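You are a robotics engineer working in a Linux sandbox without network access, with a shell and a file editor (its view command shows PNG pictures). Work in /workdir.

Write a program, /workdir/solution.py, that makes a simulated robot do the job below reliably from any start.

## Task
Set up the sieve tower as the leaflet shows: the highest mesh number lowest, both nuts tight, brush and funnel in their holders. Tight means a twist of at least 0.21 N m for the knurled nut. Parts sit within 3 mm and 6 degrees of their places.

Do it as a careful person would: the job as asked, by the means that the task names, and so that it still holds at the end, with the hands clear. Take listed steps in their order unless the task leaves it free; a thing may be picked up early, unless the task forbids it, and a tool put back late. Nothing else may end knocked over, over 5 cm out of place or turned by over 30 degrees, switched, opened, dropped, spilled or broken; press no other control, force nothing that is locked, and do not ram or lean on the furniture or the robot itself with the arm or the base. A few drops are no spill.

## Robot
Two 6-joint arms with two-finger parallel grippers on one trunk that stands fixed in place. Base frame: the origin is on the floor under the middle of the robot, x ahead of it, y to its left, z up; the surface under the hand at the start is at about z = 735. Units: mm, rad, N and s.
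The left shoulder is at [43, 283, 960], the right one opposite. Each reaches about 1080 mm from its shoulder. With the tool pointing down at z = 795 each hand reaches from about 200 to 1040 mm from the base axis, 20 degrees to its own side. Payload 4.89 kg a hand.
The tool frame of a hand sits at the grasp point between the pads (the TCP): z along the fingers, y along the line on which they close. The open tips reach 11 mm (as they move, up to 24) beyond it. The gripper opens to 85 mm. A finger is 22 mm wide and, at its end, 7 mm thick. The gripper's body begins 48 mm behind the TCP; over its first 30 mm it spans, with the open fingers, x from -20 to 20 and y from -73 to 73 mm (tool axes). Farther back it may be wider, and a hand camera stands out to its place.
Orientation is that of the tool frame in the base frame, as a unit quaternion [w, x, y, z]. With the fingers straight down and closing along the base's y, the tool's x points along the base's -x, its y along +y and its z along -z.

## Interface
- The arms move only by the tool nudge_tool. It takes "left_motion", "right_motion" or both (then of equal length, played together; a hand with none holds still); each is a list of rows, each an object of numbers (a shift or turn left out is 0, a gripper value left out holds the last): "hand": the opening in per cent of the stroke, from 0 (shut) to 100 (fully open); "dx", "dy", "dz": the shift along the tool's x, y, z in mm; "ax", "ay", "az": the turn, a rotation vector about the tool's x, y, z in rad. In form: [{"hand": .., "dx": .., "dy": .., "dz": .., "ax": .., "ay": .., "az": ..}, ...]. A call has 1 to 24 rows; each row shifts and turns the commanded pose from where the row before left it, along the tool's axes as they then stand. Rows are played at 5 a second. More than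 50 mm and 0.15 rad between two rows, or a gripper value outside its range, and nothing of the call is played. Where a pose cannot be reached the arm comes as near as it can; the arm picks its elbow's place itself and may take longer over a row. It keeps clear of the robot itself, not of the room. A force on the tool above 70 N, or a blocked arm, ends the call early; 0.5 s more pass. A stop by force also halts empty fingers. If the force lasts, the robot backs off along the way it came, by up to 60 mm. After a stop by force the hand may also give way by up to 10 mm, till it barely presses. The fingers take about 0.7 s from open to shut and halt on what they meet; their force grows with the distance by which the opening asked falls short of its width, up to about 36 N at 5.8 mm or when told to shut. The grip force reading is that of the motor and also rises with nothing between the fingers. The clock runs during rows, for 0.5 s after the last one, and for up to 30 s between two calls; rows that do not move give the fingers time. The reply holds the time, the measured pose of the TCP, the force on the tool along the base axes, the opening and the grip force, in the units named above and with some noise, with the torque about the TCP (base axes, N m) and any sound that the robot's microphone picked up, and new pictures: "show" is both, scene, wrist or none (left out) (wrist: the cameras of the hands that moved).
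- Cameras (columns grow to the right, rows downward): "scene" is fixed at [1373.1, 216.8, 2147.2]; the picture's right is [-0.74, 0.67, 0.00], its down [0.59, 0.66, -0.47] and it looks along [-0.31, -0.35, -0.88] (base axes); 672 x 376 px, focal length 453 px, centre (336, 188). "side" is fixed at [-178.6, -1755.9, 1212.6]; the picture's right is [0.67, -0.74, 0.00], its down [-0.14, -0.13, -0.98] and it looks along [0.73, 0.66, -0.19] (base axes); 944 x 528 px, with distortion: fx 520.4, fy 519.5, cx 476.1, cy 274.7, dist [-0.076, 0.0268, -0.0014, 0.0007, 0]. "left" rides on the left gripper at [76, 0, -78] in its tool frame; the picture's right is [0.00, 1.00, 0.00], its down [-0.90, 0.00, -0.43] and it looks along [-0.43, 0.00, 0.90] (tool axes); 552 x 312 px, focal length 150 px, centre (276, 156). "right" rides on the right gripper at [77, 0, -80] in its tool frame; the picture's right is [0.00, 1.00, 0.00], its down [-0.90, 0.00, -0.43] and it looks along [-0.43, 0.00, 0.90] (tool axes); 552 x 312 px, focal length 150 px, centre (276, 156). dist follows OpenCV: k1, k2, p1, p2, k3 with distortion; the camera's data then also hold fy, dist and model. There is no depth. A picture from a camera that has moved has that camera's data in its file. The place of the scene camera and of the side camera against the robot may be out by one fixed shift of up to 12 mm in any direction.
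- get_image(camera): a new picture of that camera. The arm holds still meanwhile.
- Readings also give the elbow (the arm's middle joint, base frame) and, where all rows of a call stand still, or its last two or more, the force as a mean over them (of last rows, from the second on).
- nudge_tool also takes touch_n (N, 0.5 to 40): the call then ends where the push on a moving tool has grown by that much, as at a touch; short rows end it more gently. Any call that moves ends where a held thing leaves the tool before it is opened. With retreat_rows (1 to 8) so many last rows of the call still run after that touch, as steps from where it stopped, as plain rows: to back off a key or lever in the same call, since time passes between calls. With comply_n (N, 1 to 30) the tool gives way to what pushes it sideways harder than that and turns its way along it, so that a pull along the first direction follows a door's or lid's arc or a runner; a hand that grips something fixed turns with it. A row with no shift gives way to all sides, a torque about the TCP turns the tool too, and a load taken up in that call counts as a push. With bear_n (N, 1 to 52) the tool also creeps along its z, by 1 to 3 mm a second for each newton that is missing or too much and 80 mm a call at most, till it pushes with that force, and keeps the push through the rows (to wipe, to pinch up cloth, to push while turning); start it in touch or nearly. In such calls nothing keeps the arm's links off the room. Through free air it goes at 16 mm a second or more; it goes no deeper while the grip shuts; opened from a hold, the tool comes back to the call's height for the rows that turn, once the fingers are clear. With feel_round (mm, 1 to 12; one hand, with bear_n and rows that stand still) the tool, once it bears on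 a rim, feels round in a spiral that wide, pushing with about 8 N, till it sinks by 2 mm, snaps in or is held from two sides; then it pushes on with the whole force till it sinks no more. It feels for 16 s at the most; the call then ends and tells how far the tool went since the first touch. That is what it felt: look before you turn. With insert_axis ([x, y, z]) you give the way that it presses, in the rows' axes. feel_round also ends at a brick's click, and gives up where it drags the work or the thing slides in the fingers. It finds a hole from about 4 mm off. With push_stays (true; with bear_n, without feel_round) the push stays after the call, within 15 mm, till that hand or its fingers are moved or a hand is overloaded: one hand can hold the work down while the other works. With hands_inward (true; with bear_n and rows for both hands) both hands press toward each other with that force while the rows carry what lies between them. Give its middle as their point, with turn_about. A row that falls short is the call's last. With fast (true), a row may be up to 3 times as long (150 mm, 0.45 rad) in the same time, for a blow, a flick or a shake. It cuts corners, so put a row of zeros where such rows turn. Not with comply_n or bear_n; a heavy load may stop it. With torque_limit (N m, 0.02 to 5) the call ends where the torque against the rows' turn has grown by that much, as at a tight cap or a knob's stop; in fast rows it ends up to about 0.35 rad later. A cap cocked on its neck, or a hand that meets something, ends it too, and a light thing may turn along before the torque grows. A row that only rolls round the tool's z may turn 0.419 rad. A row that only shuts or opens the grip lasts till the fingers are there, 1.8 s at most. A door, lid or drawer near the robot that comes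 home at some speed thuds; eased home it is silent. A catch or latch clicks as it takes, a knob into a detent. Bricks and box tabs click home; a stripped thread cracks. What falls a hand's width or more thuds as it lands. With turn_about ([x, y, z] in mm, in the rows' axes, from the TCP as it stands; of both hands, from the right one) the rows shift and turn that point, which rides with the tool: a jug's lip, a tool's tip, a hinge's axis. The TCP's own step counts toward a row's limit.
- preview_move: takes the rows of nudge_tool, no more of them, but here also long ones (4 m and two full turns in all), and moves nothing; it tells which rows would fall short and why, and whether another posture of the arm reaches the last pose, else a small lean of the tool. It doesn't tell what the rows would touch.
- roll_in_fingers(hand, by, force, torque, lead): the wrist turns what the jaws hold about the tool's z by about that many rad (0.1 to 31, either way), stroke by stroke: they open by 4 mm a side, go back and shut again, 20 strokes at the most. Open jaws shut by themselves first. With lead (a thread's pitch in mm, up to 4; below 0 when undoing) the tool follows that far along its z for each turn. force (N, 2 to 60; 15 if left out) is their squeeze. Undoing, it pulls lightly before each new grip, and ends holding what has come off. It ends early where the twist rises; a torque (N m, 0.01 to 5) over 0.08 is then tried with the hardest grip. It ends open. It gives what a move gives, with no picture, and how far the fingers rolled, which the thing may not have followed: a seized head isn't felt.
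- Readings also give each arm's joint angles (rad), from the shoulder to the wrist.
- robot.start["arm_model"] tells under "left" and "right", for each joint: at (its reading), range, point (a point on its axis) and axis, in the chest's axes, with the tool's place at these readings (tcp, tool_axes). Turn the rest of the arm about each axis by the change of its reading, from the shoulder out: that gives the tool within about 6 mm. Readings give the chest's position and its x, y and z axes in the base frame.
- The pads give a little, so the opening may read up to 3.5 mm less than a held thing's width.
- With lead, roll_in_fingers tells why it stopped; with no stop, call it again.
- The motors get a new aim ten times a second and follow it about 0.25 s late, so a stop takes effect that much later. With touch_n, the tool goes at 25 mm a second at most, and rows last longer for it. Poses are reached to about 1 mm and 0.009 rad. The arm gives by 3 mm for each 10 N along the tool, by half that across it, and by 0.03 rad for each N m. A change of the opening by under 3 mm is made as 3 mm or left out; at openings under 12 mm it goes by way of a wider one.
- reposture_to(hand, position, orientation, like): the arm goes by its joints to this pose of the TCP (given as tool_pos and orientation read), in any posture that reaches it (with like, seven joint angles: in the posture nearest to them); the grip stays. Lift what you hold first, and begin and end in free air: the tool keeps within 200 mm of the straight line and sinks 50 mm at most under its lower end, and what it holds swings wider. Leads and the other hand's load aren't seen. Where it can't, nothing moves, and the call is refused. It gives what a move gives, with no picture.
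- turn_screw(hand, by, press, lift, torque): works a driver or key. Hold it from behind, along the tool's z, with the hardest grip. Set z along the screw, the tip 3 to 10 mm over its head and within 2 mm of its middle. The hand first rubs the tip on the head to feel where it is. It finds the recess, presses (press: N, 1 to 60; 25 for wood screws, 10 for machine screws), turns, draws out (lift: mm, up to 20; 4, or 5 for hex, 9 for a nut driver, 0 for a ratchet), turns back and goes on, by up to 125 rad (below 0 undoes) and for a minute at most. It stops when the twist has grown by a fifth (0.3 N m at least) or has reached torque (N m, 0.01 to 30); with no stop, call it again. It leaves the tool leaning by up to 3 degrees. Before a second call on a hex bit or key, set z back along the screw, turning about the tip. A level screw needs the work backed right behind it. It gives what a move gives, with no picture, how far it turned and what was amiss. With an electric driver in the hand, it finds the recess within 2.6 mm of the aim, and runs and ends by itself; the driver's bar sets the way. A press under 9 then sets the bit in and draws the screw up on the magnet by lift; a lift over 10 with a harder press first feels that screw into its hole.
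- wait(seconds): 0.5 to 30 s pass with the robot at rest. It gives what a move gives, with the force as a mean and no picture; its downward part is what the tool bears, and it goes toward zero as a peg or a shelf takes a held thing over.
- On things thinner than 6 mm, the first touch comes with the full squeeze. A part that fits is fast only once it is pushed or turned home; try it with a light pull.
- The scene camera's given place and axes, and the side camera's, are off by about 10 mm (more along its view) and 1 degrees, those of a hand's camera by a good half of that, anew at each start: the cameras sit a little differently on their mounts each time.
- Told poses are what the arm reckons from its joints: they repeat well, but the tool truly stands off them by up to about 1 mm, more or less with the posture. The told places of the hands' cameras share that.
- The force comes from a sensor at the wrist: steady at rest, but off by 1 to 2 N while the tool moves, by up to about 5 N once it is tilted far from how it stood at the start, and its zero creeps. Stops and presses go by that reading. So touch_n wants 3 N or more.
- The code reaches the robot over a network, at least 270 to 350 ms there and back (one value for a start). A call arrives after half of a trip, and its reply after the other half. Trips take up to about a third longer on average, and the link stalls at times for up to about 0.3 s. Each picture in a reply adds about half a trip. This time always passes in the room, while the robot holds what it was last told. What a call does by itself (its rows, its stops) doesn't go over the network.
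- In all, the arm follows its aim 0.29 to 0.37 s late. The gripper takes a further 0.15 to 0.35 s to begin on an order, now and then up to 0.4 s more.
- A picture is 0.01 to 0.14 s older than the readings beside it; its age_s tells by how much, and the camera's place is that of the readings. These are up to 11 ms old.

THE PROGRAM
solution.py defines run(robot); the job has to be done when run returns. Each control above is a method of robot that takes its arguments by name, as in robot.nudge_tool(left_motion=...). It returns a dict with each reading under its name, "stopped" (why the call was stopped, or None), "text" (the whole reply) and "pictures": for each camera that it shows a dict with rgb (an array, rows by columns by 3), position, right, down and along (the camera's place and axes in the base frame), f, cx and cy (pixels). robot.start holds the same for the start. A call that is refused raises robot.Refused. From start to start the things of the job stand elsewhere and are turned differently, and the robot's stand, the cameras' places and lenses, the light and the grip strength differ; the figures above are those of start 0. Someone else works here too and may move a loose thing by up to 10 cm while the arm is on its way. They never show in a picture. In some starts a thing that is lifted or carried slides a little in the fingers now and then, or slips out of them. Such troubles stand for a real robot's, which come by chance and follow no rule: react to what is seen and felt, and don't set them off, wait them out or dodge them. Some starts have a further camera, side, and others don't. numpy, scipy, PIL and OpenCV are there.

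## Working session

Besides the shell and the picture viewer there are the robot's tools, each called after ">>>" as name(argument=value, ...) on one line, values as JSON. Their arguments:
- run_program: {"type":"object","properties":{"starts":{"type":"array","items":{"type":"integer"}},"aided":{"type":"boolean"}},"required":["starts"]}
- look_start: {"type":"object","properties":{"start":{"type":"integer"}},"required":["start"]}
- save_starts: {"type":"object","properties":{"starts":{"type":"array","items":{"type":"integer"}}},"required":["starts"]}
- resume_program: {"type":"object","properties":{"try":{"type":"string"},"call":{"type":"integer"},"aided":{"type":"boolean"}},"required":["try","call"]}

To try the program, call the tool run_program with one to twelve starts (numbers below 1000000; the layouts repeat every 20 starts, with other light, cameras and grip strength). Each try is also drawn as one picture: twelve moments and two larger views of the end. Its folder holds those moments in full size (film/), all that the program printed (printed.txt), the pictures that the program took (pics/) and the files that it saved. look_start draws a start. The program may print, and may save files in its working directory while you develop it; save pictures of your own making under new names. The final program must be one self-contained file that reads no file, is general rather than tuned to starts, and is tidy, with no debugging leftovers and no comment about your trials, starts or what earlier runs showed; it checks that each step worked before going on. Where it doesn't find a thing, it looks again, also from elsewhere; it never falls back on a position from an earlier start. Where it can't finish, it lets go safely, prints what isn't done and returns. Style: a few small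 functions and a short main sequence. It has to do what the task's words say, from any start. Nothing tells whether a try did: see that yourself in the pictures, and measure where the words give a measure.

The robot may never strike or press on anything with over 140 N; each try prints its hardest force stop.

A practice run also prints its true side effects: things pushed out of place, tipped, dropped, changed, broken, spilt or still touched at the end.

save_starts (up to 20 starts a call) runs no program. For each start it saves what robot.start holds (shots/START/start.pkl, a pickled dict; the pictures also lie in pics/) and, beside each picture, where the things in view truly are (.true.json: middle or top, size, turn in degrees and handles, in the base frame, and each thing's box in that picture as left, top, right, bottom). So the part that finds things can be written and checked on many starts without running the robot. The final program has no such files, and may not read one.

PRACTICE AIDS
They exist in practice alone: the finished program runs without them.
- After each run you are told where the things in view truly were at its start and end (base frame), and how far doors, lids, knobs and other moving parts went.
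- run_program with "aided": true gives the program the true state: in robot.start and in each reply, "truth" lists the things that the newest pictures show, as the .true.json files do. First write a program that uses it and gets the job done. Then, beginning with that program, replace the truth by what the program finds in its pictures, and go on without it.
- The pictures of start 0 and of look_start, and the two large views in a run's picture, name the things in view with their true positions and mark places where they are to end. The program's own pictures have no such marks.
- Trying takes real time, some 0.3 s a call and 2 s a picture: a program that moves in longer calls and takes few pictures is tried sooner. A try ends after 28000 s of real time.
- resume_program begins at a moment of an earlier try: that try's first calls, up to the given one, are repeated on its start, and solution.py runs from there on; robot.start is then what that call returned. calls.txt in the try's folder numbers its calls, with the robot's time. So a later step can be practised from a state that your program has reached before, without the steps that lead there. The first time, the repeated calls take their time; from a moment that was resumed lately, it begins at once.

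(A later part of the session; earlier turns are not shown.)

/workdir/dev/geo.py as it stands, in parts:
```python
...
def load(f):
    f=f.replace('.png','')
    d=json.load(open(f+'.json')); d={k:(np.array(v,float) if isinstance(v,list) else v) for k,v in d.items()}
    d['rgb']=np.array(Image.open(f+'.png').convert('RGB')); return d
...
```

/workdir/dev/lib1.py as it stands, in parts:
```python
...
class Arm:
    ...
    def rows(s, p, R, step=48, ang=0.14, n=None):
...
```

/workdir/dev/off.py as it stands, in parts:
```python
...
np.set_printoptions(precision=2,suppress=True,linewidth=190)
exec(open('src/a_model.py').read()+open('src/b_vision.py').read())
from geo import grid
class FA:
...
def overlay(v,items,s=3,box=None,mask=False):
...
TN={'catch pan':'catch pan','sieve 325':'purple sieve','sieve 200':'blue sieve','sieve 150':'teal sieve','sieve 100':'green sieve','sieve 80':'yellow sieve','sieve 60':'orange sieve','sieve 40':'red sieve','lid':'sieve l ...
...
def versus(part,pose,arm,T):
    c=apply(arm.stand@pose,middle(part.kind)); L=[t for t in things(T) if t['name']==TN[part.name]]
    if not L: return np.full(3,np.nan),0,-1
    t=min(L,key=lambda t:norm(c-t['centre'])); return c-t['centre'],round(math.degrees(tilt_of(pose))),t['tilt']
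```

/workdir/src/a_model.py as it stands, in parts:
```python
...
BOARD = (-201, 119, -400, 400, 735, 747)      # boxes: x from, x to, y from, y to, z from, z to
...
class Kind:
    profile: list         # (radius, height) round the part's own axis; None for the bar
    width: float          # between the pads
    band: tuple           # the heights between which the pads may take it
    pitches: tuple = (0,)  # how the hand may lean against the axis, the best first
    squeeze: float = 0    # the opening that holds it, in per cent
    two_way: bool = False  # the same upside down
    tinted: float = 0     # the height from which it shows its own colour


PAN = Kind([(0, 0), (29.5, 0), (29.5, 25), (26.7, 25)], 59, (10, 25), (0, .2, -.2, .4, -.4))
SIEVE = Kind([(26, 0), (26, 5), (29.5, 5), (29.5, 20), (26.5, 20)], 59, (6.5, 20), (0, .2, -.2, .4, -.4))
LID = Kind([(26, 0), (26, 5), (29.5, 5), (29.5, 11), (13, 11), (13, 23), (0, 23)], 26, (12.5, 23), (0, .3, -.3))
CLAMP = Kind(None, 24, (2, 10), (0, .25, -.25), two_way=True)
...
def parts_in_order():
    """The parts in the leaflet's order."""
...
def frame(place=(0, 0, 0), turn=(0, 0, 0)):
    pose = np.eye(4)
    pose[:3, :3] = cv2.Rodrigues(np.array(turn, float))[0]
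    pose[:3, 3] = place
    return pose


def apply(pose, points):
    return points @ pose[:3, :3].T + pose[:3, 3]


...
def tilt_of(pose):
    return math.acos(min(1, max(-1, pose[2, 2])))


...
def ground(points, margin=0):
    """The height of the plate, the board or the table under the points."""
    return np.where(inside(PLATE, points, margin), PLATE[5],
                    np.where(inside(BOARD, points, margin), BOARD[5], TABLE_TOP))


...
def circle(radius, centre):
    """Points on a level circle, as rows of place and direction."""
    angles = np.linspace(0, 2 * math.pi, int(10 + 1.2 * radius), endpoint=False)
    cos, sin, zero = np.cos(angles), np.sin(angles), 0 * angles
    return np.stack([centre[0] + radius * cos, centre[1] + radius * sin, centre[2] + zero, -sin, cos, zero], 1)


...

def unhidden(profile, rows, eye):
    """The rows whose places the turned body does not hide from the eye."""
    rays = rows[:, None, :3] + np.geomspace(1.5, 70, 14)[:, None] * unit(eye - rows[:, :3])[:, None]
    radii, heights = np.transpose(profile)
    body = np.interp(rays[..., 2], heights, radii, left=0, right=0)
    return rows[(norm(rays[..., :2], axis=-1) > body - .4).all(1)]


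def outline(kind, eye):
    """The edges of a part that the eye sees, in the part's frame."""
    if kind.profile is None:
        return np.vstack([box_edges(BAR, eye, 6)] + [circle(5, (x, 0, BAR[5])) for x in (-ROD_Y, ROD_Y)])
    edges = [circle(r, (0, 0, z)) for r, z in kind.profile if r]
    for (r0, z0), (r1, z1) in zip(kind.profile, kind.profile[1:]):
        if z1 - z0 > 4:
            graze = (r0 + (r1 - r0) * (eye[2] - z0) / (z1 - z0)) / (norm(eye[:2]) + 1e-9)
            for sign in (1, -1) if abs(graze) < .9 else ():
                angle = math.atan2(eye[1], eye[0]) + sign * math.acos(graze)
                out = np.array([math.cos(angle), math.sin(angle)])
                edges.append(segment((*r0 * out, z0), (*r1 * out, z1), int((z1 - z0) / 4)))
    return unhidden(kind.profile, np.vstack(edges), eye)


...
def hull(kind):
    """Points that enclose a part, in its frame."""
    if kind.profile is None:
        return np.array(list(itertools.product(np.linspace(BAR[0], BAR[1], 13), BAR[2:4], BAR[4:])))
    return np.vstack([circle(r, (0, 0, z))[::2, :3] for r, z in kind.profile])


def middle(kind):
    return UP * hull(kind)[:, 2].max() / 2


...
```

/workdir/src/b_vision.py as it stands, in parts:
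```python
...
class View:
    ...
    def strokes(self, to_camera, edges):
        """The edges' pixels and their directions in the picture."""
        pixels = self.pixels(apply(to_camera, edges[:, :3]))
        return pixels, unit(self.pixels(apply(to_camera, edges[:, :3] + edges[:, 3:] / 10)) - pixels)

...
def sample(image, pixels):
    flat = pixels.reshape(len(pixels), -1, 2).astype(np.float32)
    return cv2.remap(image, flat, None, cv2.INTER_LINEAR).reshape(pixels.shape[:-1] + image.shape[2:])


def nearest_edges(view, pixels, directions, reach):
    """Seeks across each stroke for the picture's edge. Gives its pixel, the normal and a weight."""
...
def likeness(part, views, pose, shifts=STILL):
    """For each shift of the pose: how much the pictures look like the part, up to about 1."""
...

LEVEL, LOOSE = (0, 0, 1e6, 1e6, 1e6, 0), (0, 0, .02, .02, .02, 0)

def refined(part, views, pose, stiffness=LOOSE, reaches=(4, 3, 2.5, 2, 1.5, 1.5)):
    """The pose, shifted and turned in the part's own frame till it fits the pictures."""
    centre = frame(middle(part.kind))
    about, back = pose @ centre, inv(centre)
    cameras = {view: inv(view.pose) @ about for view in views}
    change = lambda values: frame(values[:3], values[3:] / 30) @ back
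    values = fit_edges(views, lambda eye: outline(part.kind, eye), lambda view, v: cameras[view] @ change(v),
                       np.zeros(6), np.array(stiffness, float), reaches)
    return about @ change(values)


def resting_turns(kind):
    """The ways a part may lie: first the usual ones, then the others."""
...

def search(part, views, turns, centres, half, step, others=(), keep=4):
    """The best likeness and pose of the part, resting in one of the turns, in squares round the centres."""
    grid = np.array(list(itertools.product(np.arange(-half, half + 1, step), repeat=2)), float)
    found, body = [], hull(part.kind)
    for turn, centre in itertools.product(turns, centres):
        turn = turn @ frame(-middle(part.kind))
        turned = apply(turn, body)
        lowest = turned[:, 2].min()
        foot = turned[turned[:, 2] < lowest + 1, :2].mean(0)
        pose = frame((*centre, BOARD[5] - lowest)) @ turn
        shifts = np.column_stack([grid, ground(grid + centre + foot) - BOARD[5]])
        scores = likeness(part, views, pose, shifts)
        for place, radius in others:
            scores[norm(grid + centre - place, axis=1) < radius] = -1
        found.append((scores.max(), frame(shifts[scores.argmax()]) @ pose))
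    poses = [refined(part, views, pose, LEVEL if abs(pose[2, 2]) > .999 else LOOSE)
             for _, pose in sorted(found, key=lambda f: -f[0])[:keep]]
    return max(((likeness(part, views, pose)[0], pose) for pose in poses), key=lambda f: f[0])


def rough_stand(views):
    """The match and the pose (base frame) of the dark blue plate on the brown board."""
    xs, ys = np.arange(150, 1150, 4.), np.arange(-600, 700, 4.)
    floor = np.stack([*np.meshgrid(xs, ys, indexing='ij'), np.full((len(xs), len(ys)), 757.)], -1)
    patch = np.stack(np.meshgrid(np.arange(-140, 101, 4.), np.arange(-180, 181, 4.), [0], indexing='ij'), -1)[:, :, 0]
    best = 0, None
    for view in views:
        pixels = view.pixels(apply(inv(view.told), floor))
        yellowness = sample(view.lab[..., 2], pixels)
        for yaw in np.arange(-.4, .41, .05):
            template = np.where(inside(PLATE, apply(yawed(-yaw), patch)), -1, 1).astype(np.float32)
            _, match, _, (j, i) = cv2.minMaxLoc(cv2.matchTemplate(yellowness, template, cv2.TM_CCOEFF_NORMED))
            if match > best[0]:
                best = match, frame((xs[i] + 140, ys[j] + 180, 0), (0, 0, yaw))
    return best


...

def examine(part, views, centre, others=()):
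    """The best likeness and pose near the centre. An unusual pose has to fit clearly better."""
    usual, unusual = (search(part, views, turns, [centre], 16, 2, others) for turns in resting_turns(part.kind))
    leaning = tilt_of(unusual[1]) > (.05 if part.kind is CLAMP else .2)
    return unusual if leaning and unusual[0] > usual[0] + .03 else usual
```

View /workdir/v/a.png

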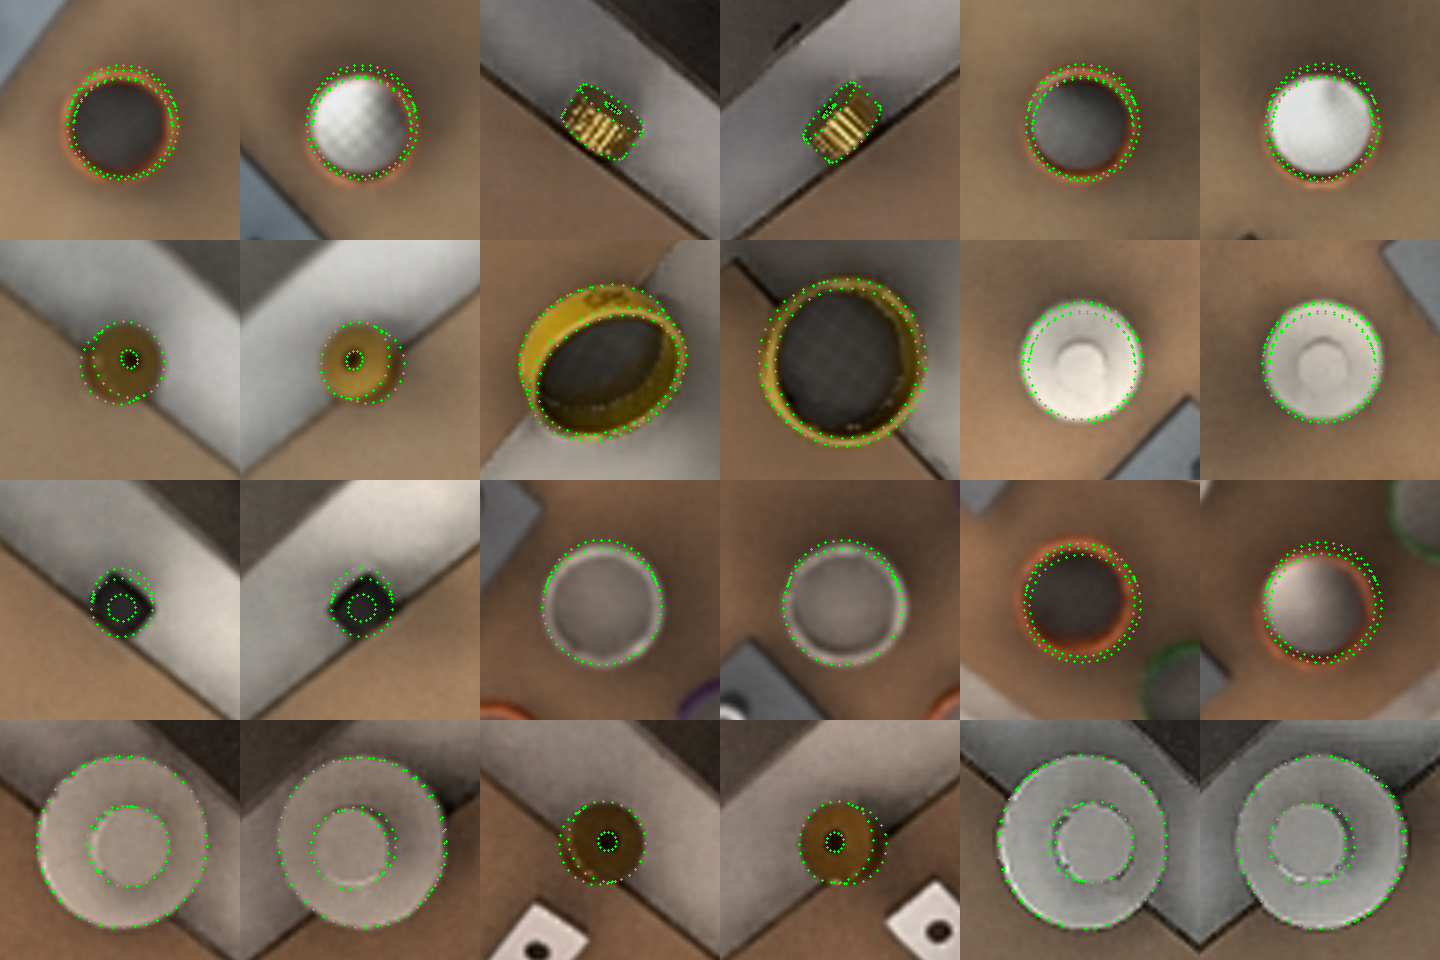

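```bash
cd /workdir; export OMP_NUM_THREADS=1; python - <<'EOF'
s=open('src/a_model.py').read()
s=s.replace("""    tinted: float = 0 ""","""    floor: tuple = (0, 0)  # radius and height of the floor of its hollow
    tinted: float = 0 """)
s=s.replace("(10, 25), (0, .2, -.2, .4, -.4))","(10, 25), (0, .2, -.2, .4, -.4), floor=(26.7, 3))")
s=s.replace("(6.5, 20), (0, .2, -.2, .4, -.4))","(6.5, 20), (0, .2, -.2, .4, -.4), floor=(26.5, 6))")
s=s.replace('''def unhidden(profile, rows, eye):''','''def unhidden(kind, rows, eye):''')
s=s.replace('''    radii, heights = np.transpose(profile)
    body = np.interp(rays[..., 2], heights, radii, left=0, right=0)
    return rows[(norm(rays[..., :2], axis=-1) > body - .4).all(1)]
''','''    radii, heights = np.transpose(kind.profile)
    out, up = norm(rays[..., :2], axis=-1), rays[..., 2]
    hollow = (out < kind.floor[0]) & (up > kind.floor[1])
    return rows[(hollow | (out > np.interp(up, heights, radii, left=0, right=0) - .4)).all(1)]
''')
s=s.replace("unhidden(kind.profile,","unhidden(kind,")
s=s.replace("edges = [circle(r, (0, 0, z)) for r, z in kind.profile if r]","edges = [circle(r, (0, 0, z)) for r, z in [*kind.profile, kind.floor] if r]")
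open('src/a_model.py','w').write(s)
s=open('src/b_vision.py').read()
s=s.replace('''LEVEL, LOOSE''','''def exactness(part, views, pose):
    """Like likeness for one pose, but stricter: only edges that lie on the outline count."""
    hits = seen = 0
    for view in views:
        pixels, directions = view.strokes(inv(view.pose) @ pose, outline(part.kind, (inv(pose) @ view.pose)[:3, 3]))
        found, _, weights = nearest_edges(view, pixels, directions, 1.5)
        hits += np.mean(np.sqrt(weights) * np.exp(-(norm(found - pixels, axis=1) / .8) ** 2))
        seen += np.mean(sample(view.free, pixels))
    return hits / max(seen, .4)


LEVEL, LOOSE''')
open('src/b_vision.py','w').write(s)
EOF
cat > dev/t5.py <<'EOF'
exec(open('dev/off.py').read())
cal=pickle.load(open('data/cal2.pkl','rb')); sv={**pickle.load(open('data/sv0.pkl','rb')),**pickle.load(open('data/sv13.pkl','rb'))}
I=[]
for s in (0,7,11,13,14,16):
    D=pickle.load(open(f'data/a{s}.pkl','rb'))
    for p in parts_in_order()[:9]:
        h='left' if p.side>0 else 'right'; A=FA(h); A.stand,A.mount,A.balance=cal[s,h]; c=apply(sv[s,p.name],middle(p.kind))
        V=[A.view(l) for l in D['log'] if l['side']==h and l['tag']==TN[p.name] and norm(l['p'][:2]-apply(A.stand,c)[:2])<35]
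        if V and V[0].pose[2,3]<1000: I.append((p,V,A,D['truth'],c))
for kind,name in((PAN,'pan'),(SIEVE,'sieve')):
  for fz in (0,1,2,3,4,5,6,7,8):
    kind.floor=(26.5 if fz>4 or kind is PAN else 24,fz); E=[];Q=[]
    for p,V,A,T,c in I:
        if p.kind is kind:
            q,pose=search(p,V,[np.eye(4)],[c[:2]],6,2); e=versus(p,pose,A,T)
            if e[2]==0: E.append(e[0][:2]); Q.append(exactness(p,V,pose))
    print(name,fz,np.mean(Q).round(3),np.mean(E,0),np.std(E,0))
EOF
python dev/t5.py
```

```text
pan 0 0.678 [-0.06 -0.45] [0.78 0.54]
pan 1 0.691 [-0.05 -0.45] [0.78 0.54]
pan 2 0.706 [-0.04 -0.47] [0.78 0.53]
pan 3 0.721 [-0.06 -0.46] [0.8  0.54]
pan 4 0.728 [-0.12 -0.43] [0.81 0.55]
pan 5 0.722 [-0.22 -0.4 ] [0.85 0.55]
pan 6 0.707 [-0.26 -0.4 ] [0.86 0.54]
pan 7 0.69 [-0.25 -0.41] [0.87 0.54]
pan 8 0.674 [-0.23 -0.42] [0.87 0.53]
sieve 0 0.53 [ 0.1  -0.63] [0.27 0.46]
sieve 1 0.527 [ 0.1  -0.64] [0.27 0.46]
sieve 2 0.522 [ 0.11 -0.64] [0.27 0.46]
sieve 3 0.523 [ 0.12 -0.63] [0.26 0.47]
sieve 4 0.521 [ 0.13 -0.63] [0.26 0.47]
sieve 5 0.657 [ 0.33 -0.72] [0.29 0.52]
sieve 6 0.649 [ 0.25 -0.68] [0.28 0.53]
sieve 7 0.622 [ 0.07 -0.62] [0.21 0.5 ]
sieve 8 0.594 [ 0.04 -0.62] [0.19 0.49]
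```

```bash
cd /workdir; export OMP_NUM_THREADS=1; sed -i 's/floor=(26.7, 3)/floor=(26.7, 4)/; s/floor=(26.5, 6)/floor=(26.5, 5.3)/' src/a_model.py; python - <<'EOF'
s=open('src/b_vision.py').read()
a=s.index('def search'); b=s.index('def rough_stand')
s=s[:a]+'''def candidates(part, views, turns, centres, half, step, others=(), keep=4):
    """The likeliest poses of the part, resting in one of the turns, in squares round the centres."""
    grid = np.array(list(itertools.product(np.arange(-half, half + 1, step), repeat=2)), float)
    found, body = [], hull(part.kind)
    for turn, centre in itertools.product(turns, centres):
        turn = turn @ frame(-middle(part.kind))
        turned = apply(turn, body)
        lowest = turned[:, 2].min()
        foot = turned[turned[:, 2] < lowest + 1, :2].mean(0)
        pose = frame((*centre, BOARD[5] - lowest)) @ turn
        shifts = np.column_stack([grid, ground(grid + centre + foot) - BOARD[5]])
        scores = likeness(part, views, pose, shifts)
        for place, radius in others:
            scores[norm(grid + centre - place, axis=1) < radius] = -1
        found.append((scores.max(), frame(shifts[scores.argmax()]) @ pose))
    return [refined(part, views, pose, LEVEL if abs(pose[2, 2]) > .999 else LOOSE)
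            for _, pose in sorted(found, key=lambda f: -f[0])[:keep]]


def oddness(kind, pose):
    """How many things speak against a loose part resting like this."""
    points = apply(pose, hull(kind))
    gap = (points[:, 2] - ground(points, -2)).min()
    leans, on_step = .02 < tilt_of(pose) < 1.2, np.ptp(ground(points, 2)) > 0
    return sum([abs(gap) > 3.5, leans and not on_step, tilt_of(pose) > 2.6, leans and tilt_of(pose) < .2])


def examine(part, views, centre):
    """The pose near the centre that explains the pictures best."""
    usual, unusual = resting_turns(part.kind)
    poses = candidates(part, views, usual, [centre], 16, 2) + candidates(part, views, unusual, [centre], 16, 2, keep=7)
    return max(poses, key=lambda pose: exactness(part, views, pose) + likeness(part, views, pose)[0] / 2
               - .12 * oddness(part.kind, pose) - .03 * (tilt_of(pose) > .02))


'''+s[b:s.index('def examine')]
s=s.replace('''    centre = frame(middle(part.kind))
    about,''','''    centre, stiffness = frame(middle(part.kind)), np.array(stiffness, float)
    stiffness[3] += 1e6 * (part.kind is CLAMP)
    about,''').replace("np.zeros(6), np.array(stiffness, float), reaches)","np.zeros(6), stiffness, reaches)")
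open('src/b_vision.py','w').write(s.rstrip()+'\n\n')
EOF
cat > dev/t4.py <<'EOF'
exec(open('dev/off.py').read())
cal=pickle.load(open('data/cal2.pkl','rb')); sv={**pickle.load(open('data/sv0.pkl','rb')),**pickle.load(open('data/sv13.pkl','rb'))}; ims=[]
for s in map(int,sys.argv[1:]):
    D=pickle.load(open(f'data/a{s}.pkl','rb'))
    for p in parts_in_order():
        h='left' if p.side>0 else 'right'; A=FA(h); A.stand,A.mount,A.balance=cal[s,h]; c=apply(sv[s,p.name],middle(p.kind))
        V=[A.view(l) for l in D['log'] if l['side']==h and l['tag']==TN[p.name] and norm(l['p'][:2]-apply(A.stand,c)[:2])<35]
        if not V: continue
        t0=time.time(); pose=examine(p,V,c[:2]); e=versus(p,pose,A,D['truth'])
        bad=norm(e[0])>2.2 or abs(e[1]-e[2])>6
        if bad or e[2] or p.kind is SIEVE: print(s,'%-12s'%p.name,int(V[0].pose[2,3]),'%.2f %.2f'%(likeness(p,V,pose)[0],exactness(p,V,pose)),*e,round(time.time()-t0,1),'  <<<<' if bad else '')
        if bad: ims+=[overlay(v,[(p.kind,pose)],4,60) for v in V]
pickle.dump(ims,open(f'/tmp/i{sys.argv[1]}.pkl','wb'))
EOF
python dev/t4.py 0 7 11 > /tmp/a.txt & python dev/t4.py 13 14 16 > /tmp/b.txt; wait; cat /tmp/a.txt /tmp/b.txt | sort -k2,3 -s | cut -c1-120
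```

```text
13 left buffer  950 0.53 0.71 [-0.33  0.28 -0.96] 78 90 0.2   <<<<
7 left nut     957 0.56 0.67 [-0.36 -0.19  0.5 ] 89 90 0.2 
11 left nut     952 0.75 0.69 [ 1.81 -0.16 -4.95] 42 43 0.2   <<<<
14 left nut     948 0.72 0.81 [-0.34 -0.34 -1.34] 35 37 0.2 
14 lid          947 0.71 0.79 [ 0.24 -0.54  0.18] 19 20 0.3 
16 lid          950 0.75 0.82 [-0.17  0.46  0.43] 24 25 0.3 
0 sieve 60     1076 0.83 0.47 [-1.38  0.91 -0.03] 0 0 0.4 
7 sieve 60     1060 0.82 0.59 [ 0.06 -0.65  0.45] 0 0 0.4 
11 sieve 60     1070 0.83 0.58 [-0.33  0.47 -0.12] 0 0 0.4 
13 sieve 60     1070 0.83 0.65 [ 1.86 -0.51  0.41] 0 0 0.4 
14 sieve 60     1063 0.80 0.52 [ 1.2  -0.47  0.28] 0 0 0.3 
16 sieve 60     1079 0.86 0.72 [ 0.39 -0.16  0.16] 0 0 0.3 
0 sieve 80     968 0.87 0.58 [ 0.53 -0.01 -0.03] 0 0 0.5 
7 sieve 80     950 0.87 0.71 [ 0.09 -1.41  0.45] 0 0 0.4 
11 sieve 80     1039 0.90 0.64 [-0.52 -0.15 -0.12] 0 0 0.4 
13 sieve 80     961 0.82 0.76 [ 0.96 -0.56 -0.05] 26 26 0.5 
14 sieve 80     953 0.85 0.57 [ 0.64 -0.95  0.28] 0 0 0.3 
16 sieve 80     968 0.90 0.76 [-0.05 -0.49  0.16] 0 0 0.3 
```

```bash
cd /workdir; ls; ls src dev data runs | head -100; cat src/a_model.py
```

```text
data
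dev
pics
runs
shots
solution.py
src
start0
v
data:
a0.pkl
a11.pkl
a13.pkl
a14.pkl
a16.pkl
a7.pkl
cal.pkl
cal2.pkl
cal4r.pkl
sv0.pkl
sv13.pkl

dev:
colors.py
crop.py
crops.py
e11.py
e12.py
e13.py
e14.py
ef.py
fitgeo.py
fitparts.py
geo.py
ims.py
leaf.py
lib0.py
lib1.py
mont.py
off.py
pr.sh
showlog.py
t1.py
t2.py
t3.py
t4.py
t5.py

runs:
002_start16
003_start0
004_start0
005_start0
006_start0
006_start11
006_start13
006_start14
006_start16
006_start7
007_start0
008_start0
009_start4
010_start4
011_start4
012_start4
013_start4
014_start4

src:
a_model.py
b_vision.py
"""Builds the sieve tower: pan, sieves, lid, clamp bar, buffers, nuts, funnel and brush.

Lengths are in mm and angles in rad. Poses are 4 x 4 matrices. Unless named otherwise they are
given in the stand's frame: its origin lies on the floor under the middle of the stand's ring,
x points away from the robot, y along the two rods to the left, z up.
"""
import itertools
import math
from dataclasses import dataclass

import cv2
import numpy as np
from numpy.linalg import inv, norm
from scipy.spatial.transform import Rotation

# ---------------------------------------------------------------- the work place and the parts

TABLE_TOP = 735
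BOARD = (-201, 119, -400, 400, 735, 747)      # boxes: x from, x to, y from, y to, z from, z to
PLATE = (-78, 46, -100, 100, 747, 763)
LABEL = (-70.7, -49.2, -42.6, 42.6, 763, 763)
BAR = (-86, 86, -12, 12, 0, 10)
ROD_Y, ROD_TOP = 70, 950
HOLDER_X, HOLDER_Y, HOLDER_TOP = -56, 66, 792.5
WALL_Y, LEAFLET_X = 550, 150
BOARD_RGB = np.array([0.56, 0.47, 0.40])      # under neutral light


@dataclass(eq=False)
class Kind:
    profile: list         # (radius, height) round the part's own axis; None for the bar
    width: float          # between the pads
    band: tuple           # the heights between which the pads may take it
    pitches: tuple = (0,)  # how the hand may lean against the axis, the best first
    squeeze: float = 0    # the opening that holds it, in per cent
    two_way: bool = False  # the same upside down
    floor: tuple = (0, 0)  # radius and height of the floor of its hollow
    tinted: float = 0     # the height from which it shows its own colour


PAN = Kind([(0, 0), (29.5, 0), (29.5, 25), (26.7, 25)], 59, (10, 25), (0, .2, -.2, .4, -.4), floor=(26.7, 4))
SIEVE = Kind([(26, 0), (26, 5), (29.5, 5), (29.5, 20), (26.5, 20)], 59, (6.5, 20), (0, .2, -.2, .4, -.4), floor=(26.5, 5.3))
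LID = Kind([(26, 0), (26, 5), (29.5, 5), (29.5, 11), (13, 11), (13, 23), (0, 23)], 26, (12.5, 23), (0, .3, -.3))
CLAMP = Kind(None, 24, (2, 10), (0, .25, -.25), two_way=True)
BUFFER = Kind([(5, 0), (11, 0), (11, 12), (5, 12)], 22, (2, 12), squeeze=19, two_way=True)
NUT = Kind([(3.3, 0), (14, 0), (14, 13), (3.3, 13)], 28, (2.5, 13), two_way=True)
FUNNEL = Kind([(3.5, 0), (3.5, 32), (21.5, 56), (21.5, 66), (20, 66), (0, 66)], 44, (44, 66), (-.5, -.7, -.9), tinted=62)
BRUSH = Kind([(6, 0), (6, 76), (7.7, 95.5), (0, 95.5)], 12, (33, 70), (-.5, -.7, -.9), tinted=76)

# Colours: hue (degrees), saturation and brightness, each from and to.
METAL = ((-180, 360), (0, .16), (.2, 9))
RUBBER = ((-180, 360), (0, .4), (0, .3))
BRASS = ((33, 58), (.4, 1), (.15, 9))
BRISTLE = ((-30, 40), (0, .5), (0, .4))
DARK_METAL = ((-180, 360), (0, .22), (0, .7))
MESHES = {325: ((252, 325), (.2, 1), (.1, 9)),    # purple
          200: ((203, 245), (.22, 1), (.1, 9)),   # blue
          150: ((160, 198), (.22, 1), (.1, 9)),   # teal
          100: ((80, 152), (.2, 1), (.1, 9)),     # green
          80: ((36, 62), (.4, 1), (.1, 9)),       # yellow
          60: ((13, 30), (.45, 1), (.1, 9)),      # orange
          40: ((-20, 11), (.33, 1), (.1, 9))}     # red


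@dataclass(eq=False)
class Part:
    name: str
    kind: Kind
    colour: tuple
    goal: tuple           # where the middle of its foot is to end
    side: int             # the half of the board that is searched first: 1 left, -1 right
    pose: np.ndarray = None
    placed: bool = False


def parts_in_order():
    """The parts in the leaflet's order."""
    parts = [Part('catch pan', PAN, METAL, (0, 0, 763.5), 1)]
    for level, mesh in enumerate(sorted(MESHES, reverse=True)):
        parts.append(Part(f'sieve {mesh}', SIEVE, MESHES[mesh], (0, 0, 783.5 + 15 * level), 1))
    return parts + [
        Part('lid', LID, METAL, (0, 0, 888.5), -1),
        Part('clamp bar', CLAMP, METAL, (0, 0, 913), -1),
        Part('right buffer', BUFFER, RUBBER, (0, -ROD_Y, 923), -1),
        Part('left buffer', BUFFER, RUBBER, (0, ROD_Y, 923), -1),
        Part('right nut', NUT, BRASS, (0, -ROD_Y, 935), -1),
        Part('left nut', NUT, BRASS, (0, ROD_Y, 935), -1),
        Part('funnel', FUNNEL, DARK_METAL, (HOLDER_X, -HOLDER_Y, 763), -1),
        Part('brush', BRUSH, BRISTLE, (HOLDER_X, HOLDER_Y, 763), -1)]


class Trouble(Exception):
    """A step did not work as meant."""


# ---------------------------------------------------------------- geometry

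UP = np.array([0., 0., 1.])
DOWN = np.diag([-1., 1., -1., 1.])            # the fingers down, closing along y


def frame(place=(0, 0, 0), turn=(0, 0, 0)):
    pose = np.eye(4)
    pose[:3, :3] = cv2.Rodrigues(np.array(turn, float))[0]
    pose[:3, 3] = place
    return pose


def apply(pose, points):
    return points @ pose[:3, :3].T + pose[:3, 3]


def unit(vectors):
    return vectors / (norm(vectors, axis=-1, keepdims=True) + 1e-9)


def yawed(angle):
    return frame(turn=(0, 0, angle))


def pitched(angle):
    return frame(turn=(0, angle, 0))


def tilt_of(pose):
    return math.acos(min(1, max(-1, pose[2, 2])))


def inside(box, points, margin=0):
    x, y = points[..., 0], points[..., 1]
    return (x > box[0] - margin) & (x < box[1] + margin) & (y > box[2] - margin) & (y < box[3] + margin)


def ground(points, margin=0):
    """The height of the plate, the board or the table under the points."""
    return np.where(inside(PLATE, points, margin), PLATE[5],
                    np.where(inside(BOARD, points, margin), BOARD[5], TABLE_TOP))


def segment(a, b, count):
    """Points on a line, as rows of place and direction."""
    a, b = np.array(a, float), np.array(b, float)
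    places = a + (np.arange(count)[:, None] + .5) / count * (b - a)
    return np.hstack([places, np.tile(unit(b - a), (count, 1))])


def circle(radius, centre):
    """Points on a level circle, as rows of place and direction."""
    angles = np.linspace(0, 2 * math.pi, int(10 + 1.2 * radius), endpoint=False)
    cos, sin, zero = np.cos(angles), np.sin(angles), 0 * angles
    return np.stack([centre[0] + radius * cos, centre[1] + radius * sin, centre[2] + zero, -sin, cos, zero], 1)


def box_edges(box, eye, spacing, inner=True):
    """The level edges of a box that the eye sees; without inner, only those of its outline."""
    corners = np.array([(box[0], box[2]), (box[1], box[2]), (box[1], box[3]), (box[0], box[3])], float)
    edges = []
    for a, b in zip(corners, np.roll(corners, -1, 0)):
        facing = box[4] < box[5] and (eye[:2] - a) @ [b[1] - a[1], a[0] - b[0]] > 0
        heights = [box[4]] * int(facing) + [box[5]] * int(inner or not facing)
        edges += [segment((*a, z), (*b, z), int(norm(b - a) / spacing) + 1) for z in heights]
    return np.vstack(edges)


def unhidden(kind, rows, eye):
    """The rows whose places the turned body does not hide from the eye."""
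    rays = rows[:, None, :3] + np.geomspace(1.5, 70, 14)[:, None] * unit(eye - rows[:, :3])[:, None]
    radii, heights = np.transpose(kind.profile)
    out, up = norm(rays[..., :2], axis=-1), rays[..., 2]
    hollow = (out < kind.floor[0]) & (up > kind.floor[1])
    return rows[(hollow | (out > np.interp(up, heights, radii, left=0, right=0) - .4)).all(1)]


def outline(kind, eye):
    """The edges of a part that the eye sees, in the part's frame."""
    if kind.profile is None:
        return np.vstack([box_edges(BAR, eye, 6)] + [circle(5, (x, 0, BAR[5])) for x in (-ROD_Y, ROD_Y)])
    edges = [circle(r, (0, 0, z)) for r, z in [*kind.profile, kind.floor] if r]
    for (r0, z0), (r1, z1) in zip(kind.profile, kind.profile[1:]):
        if z1 - z0 > 4:
            graze = (r0 + (r1 - r0) * (eye[2] - z0) / (z1 - z0)) / (norm(eye[:2]) + 1e-9)
            for sign in (1, -1) if abs(graze) < .9 else ():
                angle = math.atan2(eye[1], eye[0]) + sign * math.acos(graze)
                out = np.array([math.cos(angle), math.sin(angle)])
                edges.append(segment((*r0 * out, z0), (*r1 * out, z1), int((z1 - z0) / 4)))
    return unhidden(kind, np.vstack(edges), eye)


def skin(kind, eye):
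    """Points on the coloured faces of a part that the eye sees, in the part's frame."""
    if kind.profile is None:
        return np.array([(x, y, BAR[5]) for x in np.linspace(-80, 80, 7) for y in (-7, 7)])
    rows = np.vstack([circle((r0 + r1) / 2, (0, 0, (z0 + z1) / 2))[::2]
                      for (r0, z0), (r1, z1) in zip(kind.profile, kind.profile[1:]) if z0 >= kind.tinted])
    seen = unhidden(kind, rows, eye)
    return (seen if len(seen) else rows)[:, :3]


def hull(kind):
    """Points that enclose a part, in its frame."""
    if kind.profile is None:
        return np.array(list(itertools.product(np.linspace(BAR[0], BAR[1], 13), BAR[2:4], BAR[4:])))
    return np.vstack([circle(r, (0, 0, z))[::2, :3] for r, z in kind.profile])


def middle(kind):
    return UP * hull(kind)[:, 2].max() / 2


def stand_edges(eye, detail):
    edges = [box_edges(PLATE, eye, 10), box_edges(BOARD, eye, 20, inner=False)]
    if detail:
        edges += [box_edges(LABEL, eye, 7), circle(34, (0, 0, 768.5))]
        edges += [circle(r, (HOLDER_X, y, HOLDER_TOP)) for r, y in ((10.5, HOLDER_Y), (9.3, -HOLDER_Y))]
    return np.vstack(edges)


def tip_reach(opening):
    """How far the finger tips stand beyond the TCP."""
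    return 24.2 - 13 * (max(opening - 10, 0) / 75) ** 2.2


def gripper_blocks(opening):
    """The fingers and the body as blocks in the tool frame, each of two rectangles (x, y from, y to, z)."""
    half, tip = opening / 2, tip_reach(opening)
    blocks = [((20, -40, 40, -48), (22, -40, 40, -80))]
    for s in (1, -1):
        pad_top = (11, s * half, s * (half + 9), tip - 28)
        joint = (15, s * half, s * (half + 27), tip - 44)
        knuckle = (20, s * min(half, 25), s * (65 + opening / 10), -62)
        blocks += [((11, s * half, s * (half + 7), tip), pad_top), (pad_top, joint), (joint, knuckle),
                   (knuckle, (20, 0, s * 66, -85))]
    return [np.array([[(sx * x, y, z) for sx in (1, -1) for y in ys] for x, *ys, z in block]) for block in blocks]
```

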